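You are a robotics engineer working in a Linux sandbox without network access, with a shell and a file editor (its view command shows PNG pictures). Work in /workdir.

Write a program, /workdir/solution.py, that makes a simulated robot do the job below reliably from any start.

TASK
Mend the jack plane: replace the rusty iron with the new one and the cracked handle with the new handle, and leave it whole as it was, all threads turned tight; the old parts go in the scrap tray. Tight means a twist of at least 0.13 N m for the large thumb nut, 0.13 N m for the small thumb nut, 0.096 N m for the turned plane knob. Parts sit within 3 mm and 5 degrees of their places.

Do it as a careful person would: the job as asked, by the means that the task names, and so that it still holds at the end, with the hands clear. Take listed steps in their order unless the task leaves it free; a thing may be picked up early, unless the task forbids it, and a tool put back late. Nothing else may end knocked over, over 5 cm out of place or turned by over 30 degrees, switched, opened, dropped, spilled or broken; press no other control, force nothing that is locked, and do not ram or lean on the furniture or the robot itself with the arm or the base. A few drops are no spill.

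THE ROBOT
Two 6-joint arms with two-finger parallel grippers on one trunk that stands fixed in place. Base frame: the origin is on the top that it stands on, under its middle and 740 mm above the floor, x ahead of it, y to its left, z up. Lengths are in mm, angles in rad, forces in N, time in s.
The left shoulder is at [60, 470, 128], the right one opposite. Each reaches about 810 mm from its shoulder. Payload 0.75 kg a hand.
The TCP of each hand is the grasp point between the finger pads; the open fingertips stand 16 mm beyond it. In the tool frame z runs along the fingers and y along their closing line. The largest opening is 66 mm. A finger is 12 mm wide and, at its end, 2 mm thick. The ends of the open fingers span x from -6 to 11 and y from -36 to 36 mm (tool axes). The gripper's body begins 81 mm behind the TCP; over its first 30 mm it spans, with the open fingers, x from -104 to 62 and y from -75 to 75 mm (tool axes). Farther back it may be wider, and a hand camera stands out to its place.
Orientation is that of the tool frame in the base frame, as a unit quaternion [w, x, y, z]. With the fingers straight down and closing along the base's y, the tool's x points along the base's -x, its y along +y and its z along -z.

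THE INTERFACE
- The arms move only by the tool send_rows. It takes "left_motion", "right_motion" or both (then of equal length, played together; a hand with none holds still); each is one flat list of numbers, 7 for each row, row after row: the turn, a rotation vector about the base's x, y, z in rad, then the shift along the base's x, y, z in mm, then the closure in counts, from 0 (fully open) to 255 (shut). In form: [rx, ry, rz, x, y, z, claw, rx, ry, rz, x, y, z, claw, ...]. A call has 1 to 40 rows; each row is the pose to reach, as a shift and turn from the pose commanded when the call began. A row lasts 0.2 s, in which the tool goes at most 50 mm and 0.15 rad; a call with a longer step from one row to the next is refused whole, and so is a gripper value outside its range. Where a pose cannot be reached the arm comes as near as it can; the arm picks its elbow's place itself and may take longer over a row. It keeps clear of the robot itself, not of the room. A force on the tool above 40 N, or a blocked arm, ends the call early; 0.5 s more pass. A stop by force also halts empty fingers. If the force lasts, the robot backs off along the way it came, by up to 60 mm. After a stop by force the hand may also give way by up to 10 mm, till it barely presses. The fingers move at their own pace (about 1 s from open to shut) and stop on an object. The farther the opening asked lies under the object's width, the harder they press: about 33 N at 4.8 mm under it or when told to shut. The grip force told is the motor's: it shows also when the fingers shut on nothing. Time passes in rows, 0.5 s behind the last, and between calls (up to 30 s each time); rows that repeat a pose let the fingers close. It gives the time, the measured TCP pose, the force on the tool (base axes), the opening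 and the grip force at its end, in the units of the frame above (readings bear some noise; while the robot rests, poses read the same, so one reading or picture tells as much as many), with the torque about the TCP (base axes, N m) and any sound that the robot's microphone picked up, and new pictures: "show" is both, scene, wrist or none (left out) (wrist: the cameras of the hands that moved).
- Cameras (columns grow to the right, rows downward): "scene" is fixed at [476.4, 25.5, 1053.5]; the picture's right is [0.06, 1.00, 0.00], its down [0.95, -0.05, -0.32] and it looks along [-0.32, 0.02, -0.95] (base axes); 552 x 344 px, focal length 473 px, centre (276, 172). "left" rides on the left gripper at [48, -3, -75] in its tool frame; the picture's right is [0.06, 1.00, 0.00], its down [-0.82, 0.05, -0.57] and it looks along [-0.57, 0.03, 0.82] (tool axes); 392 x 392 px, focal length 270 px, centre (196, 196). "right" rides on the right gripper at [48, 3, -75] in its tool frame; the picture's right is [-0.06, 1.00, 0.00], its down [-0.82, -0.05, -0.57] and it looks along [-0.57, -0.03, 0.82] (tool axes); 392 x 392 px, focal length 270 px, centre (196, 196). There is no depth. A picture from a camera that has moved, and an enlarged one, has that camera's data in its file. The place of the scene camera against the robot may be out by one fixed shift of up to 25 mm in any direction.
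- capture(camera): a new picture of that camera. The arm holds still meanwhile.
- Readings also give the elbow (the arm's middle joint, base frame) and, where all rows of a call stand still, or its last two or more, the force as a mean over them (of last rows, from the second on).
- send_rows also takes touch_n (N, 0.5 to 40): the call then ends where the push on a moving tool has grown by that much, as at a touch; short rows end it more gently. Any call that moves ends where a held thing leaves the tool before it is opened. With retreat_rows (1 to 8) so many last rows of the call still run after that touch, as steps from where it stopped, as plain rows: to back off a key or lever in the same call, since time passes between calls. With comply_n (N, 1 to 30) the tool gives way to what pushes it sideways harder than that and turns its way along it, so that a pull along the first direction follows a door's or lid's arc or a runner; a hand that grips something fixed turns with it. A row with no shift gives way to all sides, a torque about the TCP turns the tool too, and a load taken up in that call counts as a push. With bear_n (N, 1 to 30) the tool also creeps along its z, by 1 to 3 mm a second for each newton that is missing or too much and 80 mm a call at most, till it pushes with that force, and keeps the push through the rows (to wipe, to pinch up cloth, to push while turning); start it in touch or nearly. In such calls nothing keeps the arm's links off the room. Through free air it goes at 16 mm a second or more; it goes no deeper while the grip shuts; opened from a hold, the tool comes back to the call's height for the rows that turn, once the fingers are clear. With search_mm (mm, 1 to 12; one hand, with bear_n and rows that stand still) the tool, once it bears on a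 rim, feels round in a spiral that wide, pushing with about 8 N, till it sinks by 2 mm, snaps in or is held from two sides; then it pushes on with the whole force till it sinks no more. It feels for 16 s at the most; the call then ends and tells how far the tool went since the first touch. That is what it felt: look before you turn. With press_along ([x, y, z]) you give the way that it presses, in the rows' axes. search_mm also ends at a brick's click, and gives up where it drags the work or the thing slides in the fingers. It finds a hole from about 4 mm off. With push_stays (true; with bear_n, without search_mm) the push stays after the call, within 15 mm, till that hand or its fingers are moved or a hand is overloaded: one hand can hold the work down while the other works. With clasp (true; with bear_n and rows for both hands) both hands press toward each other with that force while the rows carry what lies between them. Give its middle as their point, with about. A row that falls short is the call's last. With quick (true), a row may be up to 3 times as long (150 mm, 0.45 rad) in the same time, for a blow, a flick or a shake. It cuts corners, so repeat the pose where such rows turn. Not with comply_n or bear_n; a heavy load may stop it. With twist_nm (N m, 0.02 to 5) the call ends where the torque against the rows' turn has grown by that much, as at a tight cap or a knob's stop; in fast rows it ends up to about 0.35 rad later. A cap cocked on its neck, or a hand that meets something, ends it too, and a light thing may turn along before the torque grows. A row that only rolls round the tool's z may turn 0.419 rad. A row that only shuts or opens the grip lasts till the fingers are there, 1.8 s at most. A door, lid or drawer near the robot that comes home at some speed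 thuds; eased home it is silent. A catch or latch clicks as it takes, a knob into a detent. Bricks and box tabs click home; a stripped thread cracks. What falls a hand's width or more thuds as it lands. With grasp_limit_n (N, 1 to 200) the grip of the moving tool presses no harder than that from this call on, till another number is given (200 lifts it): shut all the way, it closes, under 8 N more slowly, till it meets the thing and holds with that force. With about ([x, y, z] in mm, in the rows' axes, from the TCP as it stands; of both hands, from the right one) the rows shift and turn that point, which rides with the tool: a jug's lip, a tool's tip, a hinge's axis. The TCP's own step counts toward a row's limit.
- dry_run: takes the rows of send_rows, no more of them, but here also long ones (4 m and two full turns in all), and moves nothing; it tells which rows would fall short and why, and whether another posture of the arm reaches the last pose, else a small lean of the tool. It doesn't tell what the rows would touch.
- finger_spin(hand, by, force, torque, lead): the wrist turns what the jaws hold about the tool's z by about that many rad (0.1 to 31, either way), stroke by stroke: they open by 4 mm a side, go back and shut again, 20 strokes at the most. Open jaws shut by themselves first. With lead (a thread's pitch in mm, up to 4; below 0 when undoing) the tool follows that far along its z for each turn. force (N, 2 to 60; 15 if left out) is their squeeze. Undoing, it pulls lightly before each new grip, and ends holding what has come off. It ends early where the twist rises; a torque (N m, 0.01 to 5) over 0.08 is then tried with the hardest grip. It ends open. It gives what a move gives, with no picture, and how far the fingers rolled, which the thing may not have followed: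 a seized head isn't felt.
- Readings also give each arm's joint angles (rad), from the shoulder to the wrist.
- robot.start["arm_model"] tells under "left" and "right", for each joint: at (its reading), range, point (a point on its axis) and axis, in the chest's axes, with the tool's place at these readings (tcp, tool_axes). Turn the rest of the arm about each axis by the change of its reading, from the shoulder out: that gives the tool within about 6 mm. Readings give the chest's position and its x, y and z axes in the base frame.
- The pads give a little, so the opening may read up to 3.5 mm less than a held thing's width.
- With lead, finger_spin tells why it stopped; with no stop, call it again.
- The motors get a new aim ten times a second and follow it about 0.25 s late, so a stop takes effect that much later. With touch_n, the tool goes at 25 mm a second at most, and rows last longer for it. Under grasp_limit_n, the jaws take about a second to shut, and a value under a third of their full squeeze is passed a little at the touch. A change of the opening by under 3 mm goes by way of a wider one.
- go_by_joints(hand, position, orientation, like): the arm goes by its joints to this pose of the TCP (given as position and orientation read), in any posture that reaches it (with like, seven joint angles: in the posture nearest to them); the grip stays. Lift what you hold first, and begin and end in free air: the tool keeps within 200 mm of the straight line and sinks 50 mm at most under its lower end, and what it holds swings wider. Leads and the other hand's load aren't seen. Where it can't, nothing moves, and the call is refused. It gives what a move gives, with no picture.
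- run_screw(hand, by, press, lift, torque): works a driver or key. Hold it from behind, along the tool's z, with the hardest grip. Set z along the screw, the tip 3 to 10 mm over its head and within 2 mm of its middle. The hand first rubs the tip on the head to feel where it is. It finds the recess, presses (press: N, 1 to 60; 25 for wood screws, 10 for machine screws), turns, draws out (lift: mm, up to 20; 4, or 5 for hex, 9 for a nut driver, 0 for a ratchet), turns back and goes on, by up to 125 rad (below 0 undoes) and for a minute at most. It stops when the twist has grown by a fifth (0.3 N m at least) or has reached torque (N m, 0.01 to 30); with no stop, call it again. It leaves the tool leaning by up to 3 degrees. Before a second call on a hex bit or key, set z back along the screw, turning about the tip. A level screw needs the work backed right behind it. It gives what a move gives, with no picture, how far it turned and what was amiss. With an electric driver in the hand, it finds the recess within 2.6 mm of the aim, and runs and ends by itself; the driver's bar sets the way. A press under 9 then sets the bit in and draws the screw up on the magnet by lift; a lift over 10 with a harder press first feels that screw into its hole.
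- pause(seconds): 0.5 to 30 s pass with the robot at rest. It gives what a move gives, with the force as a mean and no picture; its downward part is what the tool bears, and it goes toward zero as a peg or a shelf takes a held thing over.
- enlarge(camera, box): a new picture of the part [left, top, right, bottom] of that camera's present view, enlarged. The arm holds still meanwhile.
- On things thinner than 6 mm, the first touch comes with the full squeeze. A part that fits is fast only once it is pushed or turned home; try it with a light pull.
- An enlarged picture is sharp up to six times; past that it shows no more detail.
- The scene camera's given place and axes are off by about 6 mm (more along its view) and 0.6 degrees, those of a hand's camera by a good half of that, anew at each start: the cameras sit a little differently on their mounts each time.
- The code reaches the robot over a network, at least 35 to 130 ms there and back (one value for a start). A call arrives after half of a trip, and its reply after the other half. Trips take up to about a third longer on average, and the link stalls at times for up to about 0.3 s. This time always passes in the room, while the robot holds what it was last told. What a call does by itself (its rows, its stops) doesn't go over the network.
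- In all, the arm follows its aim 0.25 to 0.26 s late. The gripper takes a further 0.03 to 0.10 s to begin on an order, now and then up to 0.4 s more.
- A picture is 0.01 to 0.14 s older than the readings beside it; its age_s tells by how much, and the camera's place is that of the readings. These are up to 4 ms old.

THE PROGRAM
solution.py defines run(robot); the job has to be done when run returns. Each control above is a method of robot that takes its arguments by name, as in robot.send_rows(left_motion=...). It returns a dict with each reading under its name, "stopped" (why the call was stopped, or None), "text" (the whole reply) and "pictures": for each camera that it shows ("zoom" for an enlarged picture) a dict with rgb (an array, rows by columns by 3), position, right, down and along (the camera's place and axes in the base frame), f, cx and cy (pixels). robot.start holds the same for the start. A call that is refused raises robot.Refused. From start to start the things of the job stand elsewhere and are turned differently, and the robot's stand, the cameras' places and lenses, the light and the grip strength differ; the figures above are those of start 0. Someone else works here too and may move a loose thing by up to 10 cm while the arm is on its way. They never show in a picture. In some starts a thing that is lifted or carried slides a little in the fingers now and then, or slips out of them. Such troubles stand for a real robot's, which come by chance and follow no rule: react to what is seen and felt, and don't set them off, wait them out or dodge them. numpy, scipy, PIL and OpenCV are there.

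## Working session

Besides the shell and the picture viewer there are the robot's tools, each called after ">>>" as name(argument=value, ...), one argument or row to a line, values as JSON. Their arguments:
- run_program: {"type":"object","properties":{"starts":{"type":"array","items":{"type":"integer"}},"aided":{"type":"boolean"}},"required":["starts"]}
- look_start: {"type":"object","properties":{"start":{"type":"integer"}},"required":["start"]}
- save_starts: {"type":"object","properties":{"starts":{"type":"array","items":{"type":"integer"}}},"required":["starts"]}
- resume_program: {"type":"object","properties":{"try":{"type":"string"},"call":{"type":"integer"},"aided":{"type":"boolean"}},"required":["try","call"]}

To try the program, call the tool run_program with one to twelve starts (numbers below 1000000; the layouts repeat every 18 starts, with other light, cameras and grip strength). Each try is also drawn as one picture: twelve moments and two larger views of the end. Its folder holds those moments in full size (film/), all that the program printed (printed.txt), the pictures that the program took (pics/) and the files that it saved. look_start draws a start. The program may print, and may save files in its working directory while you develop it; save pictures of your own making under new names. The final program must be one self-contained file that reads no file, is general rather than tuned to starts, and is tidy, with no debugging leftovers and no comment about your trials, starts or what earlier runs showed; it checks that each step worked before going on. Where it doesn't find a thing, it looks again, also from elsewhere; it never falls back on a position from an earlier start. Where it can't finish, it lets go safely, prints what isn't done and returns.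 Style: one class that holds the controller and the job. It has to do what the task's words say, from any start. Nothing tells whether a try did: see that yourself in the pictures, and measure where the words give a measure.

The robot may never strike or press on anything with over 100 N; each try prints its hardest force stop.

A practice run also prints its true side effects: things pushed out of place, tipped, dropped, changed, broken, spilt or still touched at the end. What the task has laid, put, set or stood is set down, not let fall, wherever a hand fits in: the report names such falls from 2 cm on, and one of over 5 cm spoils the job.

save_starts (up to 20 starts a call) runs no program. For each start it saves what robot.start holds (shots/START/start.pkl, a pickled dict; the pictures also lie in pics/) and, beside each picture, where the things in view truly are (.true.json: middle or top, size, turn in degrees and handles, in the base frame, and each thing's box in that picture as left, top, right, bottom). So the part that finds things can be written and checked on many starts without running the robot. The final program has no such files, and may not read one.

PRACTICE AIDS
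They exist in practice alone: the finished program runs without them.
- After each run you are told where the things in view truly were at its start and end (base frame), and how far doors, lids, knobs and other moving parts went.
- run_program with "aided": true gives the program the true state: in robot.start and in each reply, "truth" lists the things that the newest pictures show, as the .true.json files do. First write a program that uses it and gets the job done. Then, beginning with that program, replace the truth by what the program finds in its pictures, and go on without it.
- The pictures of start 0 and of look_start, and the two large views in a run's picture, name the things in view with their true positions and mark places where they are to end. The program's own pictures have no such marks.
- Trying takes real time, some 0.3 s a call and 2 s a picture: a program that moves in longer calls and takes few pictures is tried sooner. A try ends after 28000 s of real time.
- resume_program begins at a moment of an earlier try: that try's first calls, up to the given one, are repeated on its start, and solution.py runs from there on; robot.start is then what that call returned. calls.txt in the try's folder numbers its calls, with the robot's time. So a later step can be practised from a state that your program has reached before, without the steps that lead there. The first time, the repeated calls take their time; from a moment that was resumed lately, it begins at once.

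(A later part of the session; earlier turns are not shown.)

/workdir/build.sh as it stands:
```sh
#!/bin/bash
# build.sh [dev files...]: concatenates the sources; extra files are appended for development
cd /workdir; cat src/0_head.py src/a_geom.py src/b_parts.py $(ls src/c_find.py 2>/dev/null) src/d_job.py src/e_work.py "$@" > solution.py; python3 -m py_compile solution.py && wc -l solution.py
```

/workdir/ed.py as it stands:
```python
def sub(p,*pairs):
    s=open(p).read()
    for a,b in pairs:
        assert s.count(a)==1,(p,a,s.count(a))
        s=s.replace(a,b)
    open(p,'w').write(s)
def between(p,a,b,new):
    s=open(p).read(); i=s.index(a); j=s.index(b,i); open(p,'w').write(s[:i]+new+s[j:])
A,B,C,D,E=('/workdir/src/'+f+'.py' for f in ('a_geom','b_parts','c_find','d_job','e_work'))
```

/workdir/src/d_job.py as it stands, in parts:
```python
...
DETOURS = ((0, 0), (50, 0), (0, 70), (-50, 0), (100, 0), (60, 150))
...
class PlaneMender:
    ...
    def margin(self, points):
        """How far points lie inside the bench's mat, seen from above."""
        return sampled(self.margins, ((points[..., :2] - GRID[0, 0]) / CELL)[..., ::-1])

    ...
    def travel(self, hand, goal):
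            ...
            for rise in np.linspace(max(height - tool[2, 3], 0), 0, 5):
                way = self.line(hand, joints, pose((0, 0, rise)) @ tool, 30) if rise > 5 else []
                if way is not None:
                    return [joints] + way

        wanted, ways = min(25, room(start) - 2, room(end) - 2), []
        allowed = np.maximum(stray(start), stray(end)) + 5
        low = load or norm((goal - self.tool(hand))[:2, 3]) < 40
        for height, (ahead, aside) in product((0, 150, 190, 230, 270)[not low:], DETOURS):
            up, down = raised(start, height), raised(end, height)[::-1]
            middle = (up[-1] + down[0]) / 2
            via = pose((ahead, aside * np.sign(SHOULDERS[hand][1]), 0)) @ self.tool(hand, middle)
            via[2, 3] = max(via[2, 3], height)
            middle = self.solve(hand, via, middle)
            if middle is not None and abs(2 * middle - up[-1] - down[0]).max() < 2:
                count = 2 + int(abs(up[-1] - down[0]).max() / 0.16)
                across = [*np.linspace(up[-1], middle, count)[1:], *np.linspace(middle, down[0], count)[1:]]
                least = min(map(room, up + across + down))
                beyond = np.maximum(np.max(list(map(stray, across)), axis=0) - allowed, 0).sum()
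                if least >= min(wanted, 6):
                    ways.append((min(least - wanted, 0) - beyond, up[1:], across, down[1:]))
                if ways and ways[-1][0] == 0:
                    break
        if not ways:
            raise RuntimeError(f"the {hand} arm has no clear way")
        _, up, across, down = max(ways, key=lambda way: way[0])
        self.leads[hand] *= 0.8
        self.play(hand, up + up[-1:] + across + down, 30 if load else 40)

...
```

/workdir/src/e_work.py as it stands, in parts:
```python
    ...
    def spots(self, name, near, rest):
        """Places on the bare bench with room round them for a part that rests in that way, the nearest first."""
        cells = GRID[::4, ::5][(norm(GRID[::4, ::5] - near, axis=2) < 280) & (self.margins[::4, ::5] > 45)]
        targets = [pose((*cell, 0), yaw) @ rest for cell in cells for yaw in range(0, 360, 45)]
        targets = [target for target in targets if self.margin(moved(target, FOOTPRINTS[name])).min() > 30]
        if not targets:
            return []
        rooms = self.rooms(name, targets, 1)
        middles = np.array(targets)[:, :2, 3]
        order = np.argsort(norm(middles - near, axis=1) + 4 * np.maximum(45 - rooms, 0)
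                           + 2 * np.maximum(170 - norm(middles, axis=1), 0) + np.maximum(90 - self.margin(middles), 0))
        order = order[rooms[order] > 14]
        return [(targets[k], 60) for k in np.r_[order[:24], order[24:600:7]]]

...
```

```bash
cd /workdir && sed -n 300,590p src/e_work.py; cat src/x_dbg.py src/x_probe.py src/x_drop.py
```

```text
    def over_seat(self, hand, name, height, aside=(0, 0), yaw=0.0):
        """The tool's pose that holds the load so high over its seat; a nut keeps the turn that it has."""
        seat, grip = self.places["plane"] @ pose((*aside, height)) @ PARTS[name]["seat"], self.held[hand][1]
        if name not in self.turns:
            return seat @ pose(yaw=yaw) @ inv(grip)
        return seat @ gripping((0, 0, -FINGERTIP), heading(inv(seat) @ self.tool(hand)) + 180) @ pose(-grip[:3, 3])

    def thread(self, hand, name, depth, attempt, **options):
        """Feeds the load's hole so far over the end of its bolt, a little aside on later attempts.

        The shoulder alone makes the last of the way, since each further joint would scatter it sideways."""
        entry = PARTS[name]["entry"]
        inward = unit(moved(inv(self.places["plane"]), (*SHOULDERS[hand], 0))[:2] - PARTS[name]["seat"][:2, 3])
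        aside = 0.4 * inward + moved(pose(yaw=137 * attempt), (0.75 * np.sqrt(max(attempt - 1, 0)), 0, 0))[:2]
        self.glide(hand, self.over_seat(hand, name, entry + 5), 8)
        self.look(hand, "plane")
        joints = self.reach(hand, self.over_seat(hand, name, entry - 1, aside), self.joints(hand))
        self.settle(hand, self.tool(hand, self.dipped(hand, joints, -4.5)), 0.45, self.held[hand][1][:3, 3], 10)
        self.play(hand, [self.dipped(hand, self.joints(hand), self.height(name) - entry + depth)], 2.5, **options)

    def lower(self, hand, name, height, pace, yaw=0.0):
        """Lowers the load along its bolt; gives how far it stays over that height."""
        self.glide(hand, self.over_seat(hand, name, height, yaw=yaw), pace)
        self.look(hand, "plane")
        return self.height(name) - height

    def verify(self, hand, name):
        """Checks that a part sits on its seat, from several sides if one look leaves doubt."""
        place = self.gauge(name, self.look(hand, "plane"))
        if place is None or not self.seated(name, place, 1.6 if name in self.turns else 1):
            self.assume(name, self.place_of(name) if place is None else place, 3, 3)
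            if not self.study(hand, name):
                self.lost.add(name)
            if name not in self.fitted or self.slack(name) > 2.5:
                raise RuntimeError(f"the {name} does not sit right")

    # ----------------------------------------------------------------------- threads
    def wrist_for(self, name):
        """The hand that works a thread best, and the range of its last joint there."""
        place = self.places["plane"] @ PARTS[name]["seat"]
        swings = {hand: self.swing(hand, name) for hand in self.held or HANDS}
        hand = max(swings, key=lambda hand: min(np.ptp(swings[hand]), 4) - norm(place[:2, 3] - SHOULDERS[hand]) / 60
                   - 99 * (np.ptp(swings[hand]) < 0.75))
        if np.ptp(swings[hand]) < 0.75:
            raise RuntimeError(f"there is no room to turn the {name}")
        return hand, *swings[hand]

    def round_grip(self, hand, name, angle, height=0.0):
        """The tool's pose on a seated nut or knob, so high over the usual grip, with the last joint at that angle."""
        seat, grip = self.places["plane"] @ PARTS[name]["seat"], pose((0, 0, height)) @ PARTS[name]["grips"][0][0]
        for yaw in (0, 180):
            joints = self.solve(hand, seat @ grip @ pose(yaw=yaw))
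            if joints is not None:
                return grip @ pose(yaw=yaw + np.degrees(joints[5] - angle))
        raise RuntimeError(f"the {hand} arm cannot reach the {name}")

    def regrip(self, hand, name, angle, force=200):
        """Opens, turns the wrist back to that angle, centres the fingers anew and shuts them."""
        self.set_opening(hand, PARTS[name]["width"] + GAPE)
        if self.adrift[hand]:
            self.anchor(hand)
        self.roll(hand, angle)
        self.look(hand, "plane")
        self.settle(hand, self.place_of(name) @ self.round_grip(hand, name, self.joints(hand)[5], self.slack(name)), 0.7)
        self.close(hand, name, PARTS[name]["width"], force)

    def tug(self, hand):
        """Pulls a nut lightly upward; tells whether it came free, and else goes back."""
        tool, aim = self.tool(hand), self.aims[hand]
        if all(self.pull(hand, pose((0, 0, height)) @ tool, relax=False) for height in (7, 15)):
            return True
        self.send(hand, [(self.aims[hand] + aim) / 2, aim, aim])
        return False

    def unscrew(self, name):
        """Runs a nut off its bolt and lifts it."""
        hand, low, high = self.wrist_for(name)
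        self.approach(hand, name, self.round_grip(hand, name, low, self.slack(name)))
        self.close(hand, name, PARTS[name]["width"])
        self.turns[name] = self.slack(name) / PITCH
        while self.turns[name] < 2 * TURNS:
            self.roll(hand, high)
            self.turns[name] += (high - low) / (2 * np.pi)
            grip = inv(self.tool(hand)) @ pose((0, 0, self.slack(name))) @ self.place_of(name)
            if self.turns[name] > TURNS - 0.5 and self.tug(hand):
                self.take(hand, name, self.tool(hand) @ grip)
                self.rise(hand, 12)
                self.look(hand, "plane")
                return
            self.regrip(hand, name, low)
        raise RuntimeError(f"the {name} does not come off")

    def start_nut(self, name):
        """Sets a nut on its bolt and turns it till the thread has it; gives the hand and the range of its wrist."""
        entry, seat = PARTS[name]["entry"], PARTS[name]["seat"]
        self.fetch(name, [self.places["plane"] @ seat @ pose(yaw=yaw) for yaw in range(0, 360, 45)])
        hand, low, high = self.wrist_for(name)
        self.travel(hand, self.places["plane"] @ seat @ self.round_grip(hand, name, low, entry + 25))
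        for angle in ((low + high) / 2, high):
            self.look(hand, "plane")
            self.roll(hand, angle)
        self.look(hand, "plane")
        for attempt in range(9):
            self.thread(hand, name, entry - TURNS * PITCH + 4, attempt, relax=False)
            self.roll(hand, low, 0.3)
            self.ease(hand)
            if not self.tug(hand):
                del self.held[hand]
                self.fitted.add(name)
                self.turns[name] = TURNS - (high - low) / (2 * np.pi)
                return hand, low, high
            self.roll(hand, high)
        raise RuntimeError(f"the thread does not take the {name}")

    def wring(self, hand, needed):
        """Turns the wrist on in steps that shrink as the twist grows; gives the greatest twist that lasted."""
        twists = [0.0] * 4
        while len(twists) < 22 and np.mean(twists[-4:]) < 2 * needed:
            step = np.clip(1000 * (3.3 * needed - twists[-1]) / STIFFNESS[5], 0, 0.025)
            self.send(hand, [self.aims[hand] - step * np.eye(6)[5]] * 2)
            twists.append(self.now[hand + "_torque"][2])
        return np.convolve(twists, np.ones(4) / 4).max()

    def tighten(self, hand, name, angle):
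        """Turns a nut or the knob in short strokes with the full grip; tells whether it has got tight.

        It has once it bears twice the twist that it needs, or, where the fingers slip before that, a third
        more than it needs in several strokes."""
        needed, firm = PARTS[name]["torque"], 0
        for stroke in range(8):
            self.regrip(hand, name, angle)
            twist = self.wring(hand, needed)
            self.turns[name] -= (angle - self.joints(hand)[5]) / (2 * np.pi)
            firm += twist > 1.35 * needed
            if twist >= 2 * needed or firm == 4:
                self.set_opening(hand, PARTS[name]["width"] + GAPE)
                self.rise(hand, 35)
                return True
            if stroke > 0 and twist < 0.6 * needed:
                break
        return False

    # ----------------------------------------------------------------------- the steps
    def stand_up(self, name):
        if tilt(self.place_of(name)) > 10 or self.held:
            self.pictures = []
            self.lay_out(name, self.place_of(name)[:2, 3])

    def set_aside(self, name):
        if name in self.fitted and name in self.turns:
            self.unscrew(name)
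        if not self.lies_ready(name):
            self.lay_out(name, self.place_of(name)[:2, 3])

    def scrap(self, name):
        """Takes an old part to the tray, if need be by way of a spot that the other hand reaches."""
        if self.in_tray(name):
            return
        spots = self.tray_spots(name, posture(name, self.place_of(name))[0])
        if not self.move(name, spots, 3 if self.on_bolt(name) else np.inf, support="tray"):
            spots = self.tray_spots(name, PARTS[name]["lying"])
            self.lay_out(name, (self.places["tray"] + self.place_of(name))[:2, 3] / 2,
                         lambda place: self.plan(name, spots, place=place))
            self.move(name, spots, support="tray")
        if not self.in_tray(name):
            raise RuntimeError(f"the {name} is not in the tray")

    def fit(self, name):
        """Puts an iron, the cap or a handle over its bolt and down on its seat."""
        if name in self.fitted:
            return
        entry, hand = PARTS[name]["entry"], self.fetch(name, [self.places["plane"] @ PARTS[name]["seat"]])
        self.travel(hand, self.over_seat(hand, name, entry + 20))
        self.look(hand, "plane")
        for attempt in range(9):
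            self.thread(hand, name, 5, attempt)
            if self.lower(hand, name, entry - 9, 3) < 3.7:
                break
        else:
            raise RuntimeError(f"the {name} does not go over its bolt")
        for height in (*np.arange(entry - 25, 20, -25), 14, 6):
            if self.lower(hand, name, height, 6) > 6:
                raise RuntimeError(f"the {name} sticks on its bolt")
            self.settle(hand, self.over_seat(hand, name, height), 0.7, self.held[hand][1][:3, 3], 3)
        for yaw in (0, 2, 0, -2, 0, 4, 0, -4, 0):
            if self.lower(hand, name, -2, 3, yaw) < 4 and yaw == 0:
                break
        else:
            raise RuntimeError(f"the {name} does not go down on its seat")
        self.fitted.add(name)
        self.let_go(hand)
        self.verify(hand, name)

    def screw_on(self, name):
        """Runs a nut or the knob home and turns it tight."""
        if name in self.fitted and name != "knob" and abs(self.turns[name]) > 2.5:
            self.unscrew(name)
        if name in self.fitted:
            hand, low, high = self.wrist_for(name)
            self.approach(hand, name, self.round_grip(hand, name, high, self.slack(name)))
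        else:
            hand, low, high = self.start_nut(name)
        home = self.turns[name] == 0
        while not (home and self.tighten(hand, name, min(high, (low + high) / 2 + 0.25))):
            if self.turns[name] < -4:
                raise RuntimeError(f"the {name} does not run home")
            self.regrip(hand, name, high, 16)
            home = not self.roll(hand, low, 0.3 if self.turns[name] > 1.5 else 0.15, twist_nm=0.09)
            self.turns[name] -= (high - self.joints(hand)[5]) / (2 * np.pi)
        if self.turns[name] > 2.5:
            raise RuntimeError(f"the {name} jams on its bolt")
        self.turns[name] = 0.0
        if name != "knob":
            self.verify(hand, name)

    # ----------------------------------------------------------------------- the whole
    def back_off(self):
        """Gets the working hand clear after a mishap."""
        hand = self.busy
        if hand in self.held and not self.holds(hand):
            self.lose(hand)
        if hand not in self.held and self.claws[hand] == 255:
            self.set_opening(hand, self.opening(hand) + GAPE)
        if self.adrift[hand]:
            self.anchor(hand)
        if hand in self.held:
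            self.lift(hand)
        elif self.clearance(self.tool(hand), self.opening(hand), self.obstacles()) < 25:
            self.glide(hand, self.tool(hand) @ pose((0, 0, -55)), 12)

    def recover(self, name, tries):
        """Finds again what has been lost; if nothing has, starts afresh with the part that was being worked on."""
        if self.busy:
            self.back_off()
        if name and not self.lost:
            if self.held:
                self.lay_out(name, self.place_of(name)[:2, 3])
            self.lost = {"plane", name} - self.fitted
        for thing in sorted(self.lost | ({"plane"} if name and tries > 1 else set()), key=lambda thing: thing in PARTS):
            self.search(thing)

    def attempt(self, step, name):
        """Does a step, and after a mishap recovers and tries again; tells whether it got done."""
        for tries in range(7):
            try:
                if tries:
                    self.recover(name, tries)
                step(name) if name else step()
                return True
            except (RuntimeError, ValueError, LookupError, self.robot.Refused) as mishap:
                print(f"Mishap: {mishap}.")
        return False

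    def withdraw(self):
        """Sets down what a hand still holds, and takes the hands away from the work."""
        for hand, (name, _) in list(self.held.items()):
            if self.on_bolt(name) or not self.move(name, self.spots(name, self.tool(hand)[:2, 3], resting(name)[0])):
                while self.now[hand + "_contact_force"][2] < 6:
                    self.rise(hand, -8)
                self.let_go(hand)
        if self.busy:
            self.park(self.busy)

    def mend(self):
        """Does the job. The large nut is tightened once more at the end, since what it clamps may have settled."""
        steps = [(self.survey, None), (self.stand_up, "new handle"), (self.locate, "new iron"),
                 (self.set_aside, "large nut"), (self.set_aside, "cap"), (self.scrap, "rusty iron"),
                 (self.fit, "new iron"), (self.fit, "cap"), (self.screw_on, "large nut"),
                 (self.set_aside, "small nut"), (self.scrap, "cracked handle"), (self.fit, "new handle"),
                 (self.screw_on, "small nut"), (self.screw_on, "knob"), (self.screw_on, "large nut")]
        while steps and self.attempt(*steps[0]):
            del steps[0]
        self.lost.clear()
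        self.attempt(self.withdraw, None)
        undone = ", ".join(f"{step.__name__.replace('_', ' ')} {name or 'the bench'}" for step, name in steps)
        print(f"Not done: {undone}." if undone else "The plane is mended.")


def run(robot):
    PlaneMender(robot).mend()


# ---- development only
import pickle, time, traceback, builtins, base64
np.set_printoptions(suppress=True, linewidth=200, precision=2)
DBG = {"n": 0, "log": [], "m": None, "tag": "", "quiet": 0, "k": 0, "out": open('log.txt', 'w')}
def dprint(*a): builtins.print(*a, file=DBG['out'], flush=True)
def print(*a):
    m = DBG['m']; dprint('!!!!', *a); builtins.print(f"[{m.robot.n}]", *a)
    if 'Mishap' in str(a[0]): dprint(''.join(traceback.format_exc().split('\n')[1::1][k] + '\n' for k, l in enumerate(traceback.format_exc().split('\n')[1:]) if 'File' in l and ', in g' not in l).replace('File', '').replace('solution.py', ''))
def ddraw(c, mesh, view, cover, tag, s=2):
    im = cv2.resize(np.ascontiguousarray(c['rgb']), None, fx=s, fy=s, interpolation=cv2.INTER_CUBIC)
    for u, v in (outline(c, mesh, view, cover, 3, 3000)['places'] + .5) * s - .5:
        cv2.circle(im, (int(u * 16), int(v * 16)), 12, (0, 255, 255), -1, cv2.LINE_AA, 4)
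    cv2.putText(im, tag, (5, 18), 0, .6, (255, 255, 0), 2)
    cv2.imwrite(f"o{DBG['n']:03d}.jpg", im[..., ::-1]); DBG['n'] += 1
_best_fit = best_fit
def best_fit(picture, mesh, centre, spread, cover=None, starts=1):
    r = _best_fit(picture, mesh, centre, spread, cover, starts); d = step_of(inv(centre) @ r[0])
    if 'candidates' not in DBG['tag']:
        dprint(f"   fit o{DBG['n']:03d} {DBG['tag']} share {r[1]:.2f} step", np.degrees(d[:3]).round(1), d[3:].round(1))
        ddraw(picture, mesh, r[0], cover, f"{DBG['n']} {DBG['tag']} {r[1]:.2f}")
    return r
class Spy:
    def __init__(s, robot): s.r = robot; s.start = robot.start; s.Refused = robot.Refused; s.n = 0
    def __getattr__(s, k):
        f = getattr(s.r, k)
        def g(**kw):
            r = f(**kw); s.n += 1
            DBG['log'].append((s.n, k, {a: b for a, b in kw.items()}, {a: b for a, b in r.items() if a not in ('pictures',)}))
            odd = [l for l in r.get('text', '').split('\n') if not l.startswith(('left_', 'right_', 'chest', 'time', 'left joints', 'right joints', 'truth', 'picture'))]
            if r.get('stopped') or k != 'dry_run' and any('heard' in l or 'leant' in l or 'press' in l or 'reach' in l for l in odd): dprint(f'  [{s.n}]', k, {a: b for a, b in kw.items() if 'motion' not in a}, 'STOP', ' / '.join(odd)[:300])
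            return r
        return g
def wrap(name, show=lambda *a, **k: ''):
    f = getattr(PlaneMender, name)
    def g(self, *a, **k):
        DBG['tag'] = name + ' ' + ' '.join(x for x in a if isinstance(x, str))
        tag = DBG['tag']; n0 = self.robot.n
        r = f(self, *a, **k)
        t = show(self, r, *a, **k)
        if t is not None: dprint(f"[{n0}-{self.robot.n} t{self.now['time']:.0f}]", tag, t)
        return r
    g.__name__ = name
    setattr(PlaneMender, name, g)
def _miss(self, r, hand, goal, *a, **k):
    g = gap(self.tool(hand), goal)
    return f"at {goal[:3, 3].round(0)} miss {np.degrees(g[:3]).round(1)} {g[3:].round(1)} F {self.now[hand + '_contact_force']} w {self.opening(hand)}"
def _pl(P): return f"{P[:3, 3].round(1)} y{heading(P):.1f} t{tilt(P):.1f}"
TN = {'plane': 'jack plane', 'tray': 'scrap tray', 'new iron': 'new iron', 'new handle': 'new handle', 'cap': 'lever cap', 'large nut': 'large thumb nut', 'small nut': 'small thumb nut', 'rusty iron': 'rusty iron', 'cracked handle': 'cracked handle', 'knob': 'turned plane knob'}
def tru(m, *names):
    return ' | '.join(f"{t['name'][:9]} {t['centre']} {t['yaw']} {t['tilt']}".replace('.0', '') for t in m.now.get('truth', []) if 'centre' in t and t['name'] in [TN.get(n) for n in names])
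for _n in ('settle', 'glide', 'travel'): wrap(_n, _miss)
wrap('thread', lambda m, r, hand, name, *a, **k: f"h {m.height(name):.1f} off {(inv(m.places['plane'] @ PARTS[name]['seat']) @ m.place_of(name))[:2, 3].round(1)} F {m.now[hand + '_contact_force']}")
for _n in ('confirm', 'inspect'): wrap(_n, lambda *a, **k: None)
wrap('candidates', lambda m, r, name, *a: ' ; '.join(_pl(c[0]) for c in r[:3]) + ' TRUE ' + tru(m, name))
wrap('study', lambda m, r, hand, name: f"{r} {_pl(m.place_of(name))} fitted {name in m.fitted} TRUE {tru(m, name)}")
wrap('gauge', lambda m, r, name, *a: 'None' if r is None else _pl(inv(m.places['plane'] @ PARTS[name]['seat']) @ r))
wrap('plan', lambda m, r, *a, **k: None if 'place' in k else 'None' if r is None else f"{r[0]} tool tilt {180 - tilt(m.place_of(a[0]) @ r[1]):.0f} -> {_pl(r[2])}")
wrap('chart', lambda m, r, *a: cv2.imwrite('chart.png', np.uint8(np.clip(128 + m.margins, 0, 255) * (abs(m.margins) > 6))) and str([m.arms[h]['elbow room'] for h in HANDS]))
wrap('look', lambda m, r, hand, name: tru(m, name, DBG.get('part')) + (f" grip {np.degrees(turn_of(inv(DBG['g0']) @ m.held[hand][1])).round(1)} {m.held[hand][1][:3, 3].round(1)} h {m.height(m.held[hand][0]):.1f}" if hand in m.held else ''))
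wrap('take', lambda m, r, hand, *a: DBG.update(g0=m.held[hand][1]) or str(m.held[hand][1][:3, 3]))
wrap('tug', lambda m, r, hand: f"{r} F {m.now[hand + '_contact_force']}")
wrap('close', lambda m, r, hand, *a: f"w {m.opening(hand)} G {m.now[hand + '_grasp_force']}")
wrap('roll', lambda m, r, hand, *a, **k: f"{r} j5 {m.joints(hand)[5]:.3f} lag {m.aims[hand][5] - m.joints(hand)[5]:.3f} Tz {m.now[hand + '_torque'][2]} F {m.now[hand + '_contact_force']} turns {m.turns.get(DBG.get('part'), 0):.2f}")
wrap('anchor', lambda m, r, hand: f"{m.tool(hand)[:3, 3]} F {m.now[hand + '_contact_force']}")
wrap('wrist_for', lambda m, r, *a: f"{r[0]} {r[1]:.1f} {r[2]:.1f}")
def save(m, name):
    pickle.dump((DBG['k'], m.robot.n, {a: b for a, b in m.__dict__.items() if a not in ('robot', 'now')} | ({'pictures': []} if DBG['k'] > 2 else {'pictures': [{a: b for a, b in p.items() if a not in ('soft', 'tones')} for p in m.pictures]}), DBG.get('g0')), open(name, 'wb'))
_attempt, _recover = PlaneMender.attempt, PlaneMender.recover
def attempt(m, step, name):
    k = DBG['k']
    if k < DBG.get('first', 0) or (k >= globals().get('LAST', 99) and step.__name__ != 'withdraw'): DBG['k'] += 1; return True
    save(m, f'state{k}.pkl'); DBG['part'] = name
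    dprint(f'==== {k} {step.__name__} {name} call {m.robot.n} t {m.now["time"]} real {time.strftime("%X")}')
    if DBG.pop('recover', 0): m.recover(name)
    r = _attempt(m, step, name); DBG['k'] += 1
    return r
def recover(m, name, tries=1):
    save(m, f"state{DBG['k']}r{m.robot.n}.pkl"); dprint('---- recover', name, m.lost); _recover(m, name, tries)
PlaneMender.attempt, PlaneMender.recover = attempt, recover
def run(robot):
    if "STATE" in globals():
        m = PlaneMender.__new__(PlaneMender); m.robot = Spy(robot); m.now = robot.start
        DBG['first'], m.robot.n, d, DBG['g0'] = pickle.loads(base64.b64decode(STATE)); m.failures = Counter(); m.__dict__.update(d); DBG['recover'] = globals().get('RECOVER', 0)
    else: m = PlaneMender(Spy(robot))
    DBG['m'] = m
    try:
        exp(m) if 'exp' in globals() else m.mend()
        if 'after' in globals(): after(m)
    except Exception: builtins.print(traceback.format_exc()[-1500:]); dprint(traceback.format_exc()); save(m, 'crash.pkl')
    pickle.dump(DBG['log'], open('log.pkl', 'wb'))
wrap('wring', lambda m, r, hand, *a: f"{r:.2f} j5 {m.joints(hand)[5]:.3f} F {m.now[hand + '_contact_force']} G {m.now[hand + '_grasp_force']} " + ' '.join(f"{x[3][hand + '_torque'][2]:.2f}" for x in DBG['log'][-18:]) + ' ' + tru(m, 'plane', DBG['part']))


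def after(m):
    def yaw(name):
        T = {t['name']: t for t in m.now['truth'] if 'centre' in t}
        return (T[TN[name]]['yaw'] - T['jack plane']['yaw']) % 360
    for name in ("large nut", "small nut"):
        if name not in m.fitted: continue
        DBG['part'] = name
        hand, low, high = m.wrist_for(name)
        m.approach(hand, name, m.round_grip(hand, name, 0.3))
        m.close(hand, name, PARTS[name]["width"])
        m.photo(hand); y0 = yaw(name); out = []
        for k in range(5):
            for i in range(4):
                m.send(hand, [m.aims[hand] - np.clip((0.1 + 0.04 * k - m.now[hand + '_torque'][2]) / 14, -0.005, 0.02) * np.eye(6)[5]] * 2); out.append(f"{m.now[hand + '_torque'][2]:.2f}")
            m.photo(hand); out.append(f"[{(y0 - yaw(name) + 180) % 360 - 180:.0f}]")
        dprint('PROBE', name, ' '.join(out))
        m.set_opening(hand, PARTS[name]["width"] + GAPE); m.rise(hand, 40)
    m.park(m.busy)


_send = PlaneMender.send
def send(m, hand, aims, **o):
    if 'rng' not in DBG: DBG['rng'] = np.random.default_rng(int(abs(sum(m.robot.start['pictures']['scene']['position'])) * 100)); DBG['drops'] = []
    rng = DBG['rng']
    if hand in m.held and len(aims) > 14 and not o and m.held[hand][0] not in DBG['drops'] and len(DBG['drops']) < DROPS and not m.on_bolt(m.held[hand][0]) and norm((m.tool(hand, aims[-1]) - m.tool(hand))[:2, 3]) > 40 and rng.random() < CHANCE:
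        k = rng.integers(4, len(aims) - 4); name = m.held[hand][0]; DBG['drops'].append(name)
        origin = forward(m.arms[hand], m.aims[hand])[0]; w = 255 * (1 - (m.opening(hand) + 8) / 66)
        if k > 34: _send(m, hand, aims[:k - 10]); aims = aims[k - 10:]; k = 10; origin = forward(m.arms[hand], m.aims[hand])[0]
        rows = [np.r_[gap(origin, forward(m.arms[hand], a)[0]), 255 if i < k - 2 else w] for i, a in enumerate(aims[:k + 3])]
        m.now = m.robot.send_rows(**{hand + '_motion': np.ravel(rows).tolist()}); m.aims[hand] = aims[k + 2]
        _send(m, hand, [m.aims[hand]])
        raise RuntimeError(f"INJECTED drop of {name} from {m.place_of(name)[:3, 3].round()}")
    return _send(m, hand, aims, **o)
PlaneMender.send = send
DROPS, CHANCE = 3, 0.3
```

```bash
cd /workdir && cat sim.py && cat mc.py && cat pl.sh
```

```text
"""Kinematic dry job: perfect arms, true places, no pictures. sim.py [layouts] (env SEED: shuffle loose things, DROP: chance of a drop)"""
from off import *
import json, sys, os, traceback
from multiprocessing import Pool
TN={'plane':'jack plane','tray':'scrap tray','new iron':'new iron','new handle':'new handle'}
class R:
    class Refused(Exception): pass
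class Sim(PlaneMender):
    def joints(s,h): return s.q[h].copy() if hasattr(s,'q') else super().joints(h)
    def opening(s,h): return s.w[h]
    def force(s,h): return 0
    def edges(s,h,j): return np.array([j,j])
    def send(s,h,aims,**o):
        s.q[h]=s.aims[h]=aims[-1]; s.t+=.2*len(aims)+.5
        return 'twist_nm' not in o or (o['twist_nm']<.1 and s.turns[s.part]>.9)
    def anchor(s,h): s.adrift[h]=False
    def set_opening(s,h,w,**o): s.w[h]=w; s.claws[h]=255*(1-w/66); s.t+=1
    def close(s,h,n,w,force=200): s.w[h]=w-1.5; s.claws[h]=255
    def photo(s,h): s.t+=.8; return {'hand':h}
    def look(s,h,n): return s.photo(h)
    def inspect(s,p): pass
    def verify(s,h,n): pass
    def confirm(s,*a): return True
    def search(s,n):
        assert s.study(s.nearest_hand(n),n),'no view'; s.lost.discard(n)
    def classify(s,*a): pass
    def wring(s,h,n): return 1
    def bevel(s,p): return 1
    def tug(s,h): return h not in s.held
    def survey(s):
        for h in HANDS: s.q[h]=s.aims[h]=s.solve(h,PARKED[h])
        list(s.overview())
        for n in ('plane','tray','new handle'): s.search(n)
    def locate(s,n): s.search(n)
    def plan(s,n,*a,**k):
        r=super().plan(n,*a,**k)
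        if r and "place" not in k: s.out.append(f"{n.split()[0][:2]}{n.split()[-1][:1]}:{r[0][0]}{180-tilt(s.place_of(n)@r[1]):.0f}>({r[2][0,3]:.0f},{r[2][1,3]:.0f})")
        return r
    def wrist_for(s,n):
        r=super().wrist_for(n); s.out.append(f"{n[0]}@{r[0][0]}{r[2]-r[1]:.1f}"); return r
    def attempt(s,step,n):
        s.part=n
        try: step(n) if n else step(); return True
        except RuntimeError as e: s.out.append(f"\n   FAIL {step.__name__} {n}: {e} {[f.name for f in traceback.extract_tb(e.__traceback__)][1:]}"); return False
def make(L):
    r=R(); r.start=pickle.load(open(f'shots/{L}/start.pkl','rb')); m=Sim(r); m.q=dict(m.aims); m.w=dict.fromkeys(HANDS,66.); m.t=0; m.out=[]
    t={o['name']:o for o in json.load(open(f'shots/{L}/pics/000_scene.true.json'))['things']}
    for k in range(L+18,78,18): t={**{o['name']:o for o in json.load(open(f'shots/{k}/pics/000_scene.true.json'))['things']},**t}
    for n,k in TN.items(): m.places[n]=pose((*t[k]['centre'][:2],14*(n=='new iron')),t[k]['yaw'])
    m.places['rest']=m.places['new iron']
    if L==1: m.places['new handle']=state('025_start73',1).places['new handle']
    if L==15: m.places['new handle']=state('025_start87',1).places['new handle']
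    c=state('025_start79' if L==7 else '025_start78',3); m.margins=np.maximum(c.margins,np.where((abs(GRID[...,0]-(60 if L==7 else 170))<110)&(abs(GRID[...,1])<380),50,-99)).astype(np.float32)
    m.arms['right' if L==7 else 'left']['elbow room']=150
    return m
def one(L):
    m=make(L); t0=time.time(); import io,contextlib
    with contextlib.redirect_stdout(io.StringIO()): m.mend()
    return f"{L} {m.t:.0f}s cpu{time.time()-t0:.0f} "+' '.join(m.out)
if __name__=='__main__':
    for o in Pool(2).imap(one,[int(a) for a in sys.argv[1:]] or range(18)): print(o,flush=True)
"""mc.py N [part]: planner on parts dropped in random flat postures"""
from sim import *
FIT={'large nut':({'knob','new iron','cap','cracked handle','small nut'},'screw_on'),'cap':({'knob','new iron','cracked handle','small nut'},'fit'),
 'new iron':({'knob','cracked handle','small nut'},'fit'),'rusty iron':({'knob','cracked handle','small nut'},'scrap'),
 'cracked handle':({'knob','new iron','cap','large nut'},'scrap'),'new handle':({'knob','new iron','cap','large nut'},'fit'),'small nut':({'knob','new iron','cap','large nut','new handle'},'screw_on')}
def case(k):
    rng=np.random.default_rng(k); L=rng.choice([l for l in range(18) if l not in (1,15)]); m=make(L)
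    name=sys.argv[2] if len(sys.argv)>2 else list(FIT)[k%7]
    for h in HANDS: m.q[h]=m.aims[h]=m.solve(h,PARKED[h])
    m.fitted=set(FIT[name][0])
    for n in m.fitted: m.places.pop(n,None)
    m.places.pop(name,None)
    for n in ('large nut','cap','small nut'):
        if n not in m.fitted and n!=name: m.places[n]=m.spots(n,(m.places['plane']@PARTS[n]['seat'])[:2,3],resting(n)[0])[0][0]
    R=resting(name); r=rng.integers(len(R)) if 'handle' not in name else rng.integers(1,3)
    for _ in range(999):
        c=(m.places['plane']@PARTS[name]['seat'])[:2,3]+rng.normal(0,70,2)
        P=pose((*c,0),rng.uniform(0,360))@R[r]; pts=moved(P,SKINS[name]['points'])
        gapp=cKDTree(m.obstacles([name])[:,:2]).query(pts[:,:2])[0].min()
        if gapp>2.5 and m.margin(pts[::9]).min()>0: break
    m.places[name]=P; m.part=name; t0=time.time()
    import io,contextlib; o=io.StringIO()
    with contextlib.redirect_stdout(o): ok=PlaneMender.attempt(m,getattr(m,FIT[name][1]),name)
    m.out.append(' / '.join(sorted(set(o.getvalue().split('\n'))))[-200:].replace('Mishap: the',''))
    return ok,f"{k} L{L} {name} rest{r} at {c.round()} gap {gapp:.0f} cpu{time.time()-t0:.0f} "+' '.join(m.out).replace('\n','')[:330]
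if __name__=='__main__':
    n=0;N=int(sys.argv[1])
    for ok,o in Pool(2).imap(case,[int(k) for k in os.environ['K'].split()] if 'K' in os.environ else range(N)):
        n+=ok
        if not ok or os.environ.get('V'): print(o,flush=True)
    print(n,'of',N)
#!/bin/bash
# pl.sh RUN FROMSTEP [grep -v pattern]: compact log
awk -v s="==== $2 " 'index($0,s)==1{f=1} f' runs/$1/log.txt | grep -v '^ *\.\?$' | sed -E 's/ +/ /g; s/\[ /[/g; s/ \]/]/g; s/ sd .*//; s/(left|right) //; s/\.0\b//g' | grep -vE "${3:-XXXX}" | cut -c1-${4:-190}
```

```bash
cd /workdir && python3 - <<'EOF'
from ed import *
sub(D,
("""        for height, (ahead, aside) in product((0, 150, 190, 230, 270)[not low:], DETOURS):
""","""        for height, (ahead, aside) in product((0, 150, 190, 230, 270) if low else (150, 190, 230, 270, 100), DETOURS):
"""),
("""                    ways.append((min(least - wanted, 0) - beyond, up[1:], across, down[1:]))
""","""                    ways.append((min(least - wanted, 0) - beyond - 15 * (height == 100), up[1:], across, down[1:]))
"""))
sub(E,
("""                           + 2 * np.maximum(170 - norm(middles, axis=1), 0) + np.maximum(90 - self.margin(middles), 0))
""","""                           + 2 * np.maximum(170 - norm(middles, axis=1), 0) + 3 * np.maximum(20 - middles[:, 0], 0)
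                           + np.maximum(90 - self.margin(middles), 0))
"""))
EOF
./build.sh && (timeout 560 python3 sim.py > /tmp/sim.out 2>&1; cut -c1-330 /tmp/sim.out)
```

```text
1838 solution.py
0 996s cpu21 l@r5.8 lan:r0>(260,-20) cac:r0>(100,-120) rui:r12>(270,-280) nei:l0>(171,-35) cac:r12>(170,-35) lan:r0>(170,-35) l@r5.8 s@l5.8 smn:l0>(200,105) crh:r20>(210,-295) neh:l0>(126,70) smn:l0>(126,70) s@l5.8 k@r5.8 l@r5.8
1 1069s cpu26 neh:l28>(140,305) l@l3.8 lan:l0>(200,55) cac:l0>(220,-45) rui:r12>(220,-230) nei:l0>(104,49) cac:l12>(104,50) lan:l0>(104,50) l@l3.8 s@l5.8 smn:l0>(180,130) crh:l0>(200,5) crh:r20>(115,-245) neh:l0>(94,163) smn:l0>(94,163) s@l5.8 k@r5.8 l@l3.8
2 1008s cpu20 l@l5.8 lan:l0>(240,80) cac:l0>(220,180) rui:r12>(220,-230) nei:l0>(167,12) cac:l12>(167,13) lan:l0>(167,13) l@l5.8 s@l5.8 smn:l0>(200,155) crh:r20>(160,-245) neh:l0>(126,119) smn:l0>(126,119) s@l5.8 k@r5.8 l@l5.8
3 1080s cpu29 l@l5.8 lan:l0>(220,130) cac:l0>(20,180) rui:r12>(220,-230) nei:l0>(208,336) nei:l0>(148,44) cac:l12>(148,44) lan:l0>(148,44) l@l5.8 s@l5.8 smn:l0>(220,155) crh:l0>(220,5) crh:r20>(160,-245) neh:l0>(128,156) smn:l0>(128,156) s@l5.8 k@r5.8 l@l5.8
4 1043s cpu24 l@l5.8 lan:l0>(240,55) cac:l0>(80,180) rui:r12>(220,-230) nei:l12>(149,65) cac:l12>(149,65) lan:l0>(149,65) l@l5.8 s@l5.8 smn:l0>(100,205) crh:l0>(220,-20) crh:r20>(160,-245) neh:l0>(183,174) smn:l0>(183,174) s@l5.8 k@r5.8 l@l5.8
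5 1044s cpu27 l@l5.8 lan:l0>(220,55) cac:l0>(240,-45) rui:r12>(220,-230) nei:l0>(137,18) cac:l12>(137,19) lan:l0>(137,19) l@l5.8 s@l5.8 smn:l0>(220,130) crh:l0>(240,-20) crh:r20>(160,-245) neh:l0>(129,132) smn:l0>(129,132) s@l5.8 k@r5.8 l@l5.8
6 1007s cpu21 l@l5.8 lan:l0>(220,55) cac:l0>(260,-45) rui:r12>(220,-230) nei:l0>(137,19) cac:l12>(137,19) lan:l0>(137,19) l@l5.8 s@l5.8 smn:l0>(200,105) crh:r20>(160,-245) neh:l0>(109,130) smn:l0>(109,130) s@l5.8 k@r5.8 l@l5.8
7 1061s cpu22 l@r4.0 lan:r0>(200,-20) cac:r0>(180,-220) rui:l12>(-20,230) nei:r0>(112,-6) cac:r12>(112,-7) lan:r0>(112,-7) l@r4.0 s@r5.8 smn:r0>(20,-170) crh:l20>(85,215) neh:r0>(104,-120) smn:r0>(104,-120) s@r5.8 k@l5.8 l@r4.0
8 1032s cpu20 l@l5.8 lan:l0>(220,30) cac:l0>(240,105) rui:r12>(270,-280) nei:l0>(138,2) cac:l12>(138,2) lan:l0>(138,2) l@l5.8 s@l5.8 smn:l0>(200,130) crh:r20>(210,-295) neh:r20>(115,114) smn:l0>(115,114) s@l5.8 k@r5.8 l@l5.8
9 1062s cpu29 l@l5.8 lan:l0>(240,5) cac:l0>(80,180) rui:r12>(220,-230) nei:l12>(157,32) cac:l12>(157,32) lan:l0>(157,32) l@l5.8 s@l5.8 smn:l0>(100,155) crh:l0>(240,-20) crh:r20>(160,-245) neh:l0>(186,142) smn:l0>(186,142) s@l5.8 k@r5.8 l@l5.8
10 1081s cpu29 l@l5.8 lan:l0>(260,55) cac:l0>(80,130) rui:r12>(220,-230) nei:l0>(168,59) cac:l12>(168,60) lan:l0>(168,60) l@l5.8 s@l5.8 smn:l0>(80,155) crh:l0>(260,5) crh:r20>(160,-245) neh:l0>(174,174) smn:l0>(174,174) s@l5.8 k@r5.8 l@l5.8
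11 1091s cpu30 l@l5.8 lan:l0>(240,55) cac:l0>(240,-45) rui:r12>(220,-230) nei:l0>(178,333) nei:l0>(147,63) cac:l12>(147,63) lan:l0>(147,63) l@l5.8 s@l5.8 smn:l0>(80,180) crh:l0>(220,-20) crh:r20>(160,-245) neh:l0>(170,175) smn:l0>(170,175) s@l5.8 k@r5.8 l@l5.8
12 1047s cpu22 l@r5.8 lan:r0>(200,-45) cac:r0>(200,-120) rui:r12>(220,-280) nei:l0>(108,297) nei:l0>(112,-34) cac:r12>(112,-33) lan:r0>(112,-33) l@r5.8 s@l5.8 smn:l0>(220,80) crh:r20>(160,-295) neh:l0>(128,80) smn:l0>(128,80) s@l5.8 k@r5.8 l@r5.8
13 1049s cpu24 l@l5.8 lan:l0>(240,130) cac:l0>(20,180) rui:r12>(270,-230) nei:l0>(169,67) cac:l12>(169,67) lan:l0>(169,67) l@l5.8 s@l5.8 smn:l0>(220,205) crh:l0>(260,80) crh:r20>(165,-270) neh:l0>(135,176) smn:l0>(135,176) s@l5.8 k@r5.8 l@l5.8
14 1042s cpu18 l@l4.0 lan:l0>(200,5) cac:l0>(220,205) rui:r12>(220,-230) nei:l12>(112,20) cac:l12>(112,20) lan:l0>(112,20) l@l4.0 s@l5.8 smn:l0>(180,180) crh:r20>(160,-245) neh:l0>(94,132) smn:l0>(94,132) s@l5.8 k@r5.8 l@l4.0
15 1132s cpu32 neh:l10>(60,155) neh:l45>(60,155) l@l5.8 lan:l0>(220,55) cac:l0>(260,155) rui:r12>(220,-230) nei:l0>(136,76) cac:l12>(136,76) lan:l0>(136,76) l@l5.8 s@l5.8 smn:l0>(240,155) crh:l0>(220,-20) crh:r20>(160,-245) neh:l0>(159,188) smn:l0>(159,188) s@l5.8 k@r4.0 l@l5.8
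16 1053s cpu24 l@r5.8 lan:r0>(120,-120) cac:r0>(20,-170) rui:r12>(270,-280) nei:l0>(205,329) nei:l0>(200,-24) cac:r12>(200,-23) lan:r0>(200,-23) l@r5.8 s@l5.8 smn:l0>(180,205) crh:r20>(210,-295) neh:l0>(186,90) smn:l0>(186,90) s@l5.8 k@r5.8 l@r5.8
17 1061s cpu24 l@l5.8 lan:l0>(240,-45) cac:l0>(280,55) rui:r12>(220,-280) nei:l0>(162,7) cac:l12>(162,7) lan:l0>(162,7) l@l5.8 s@l5.8 smn:l0>(100,155) crh:l20>(240,-70) crh:r20>(160,-295) neh:l0>(188,118) smn:l0>(188,118) s@l5.8 k@r5.8 l@l5.8
```

```bash
cd /workdir && ./build.sh src/x_dbg.py src/x_probe.py
```

```text
1951 solution.py
```

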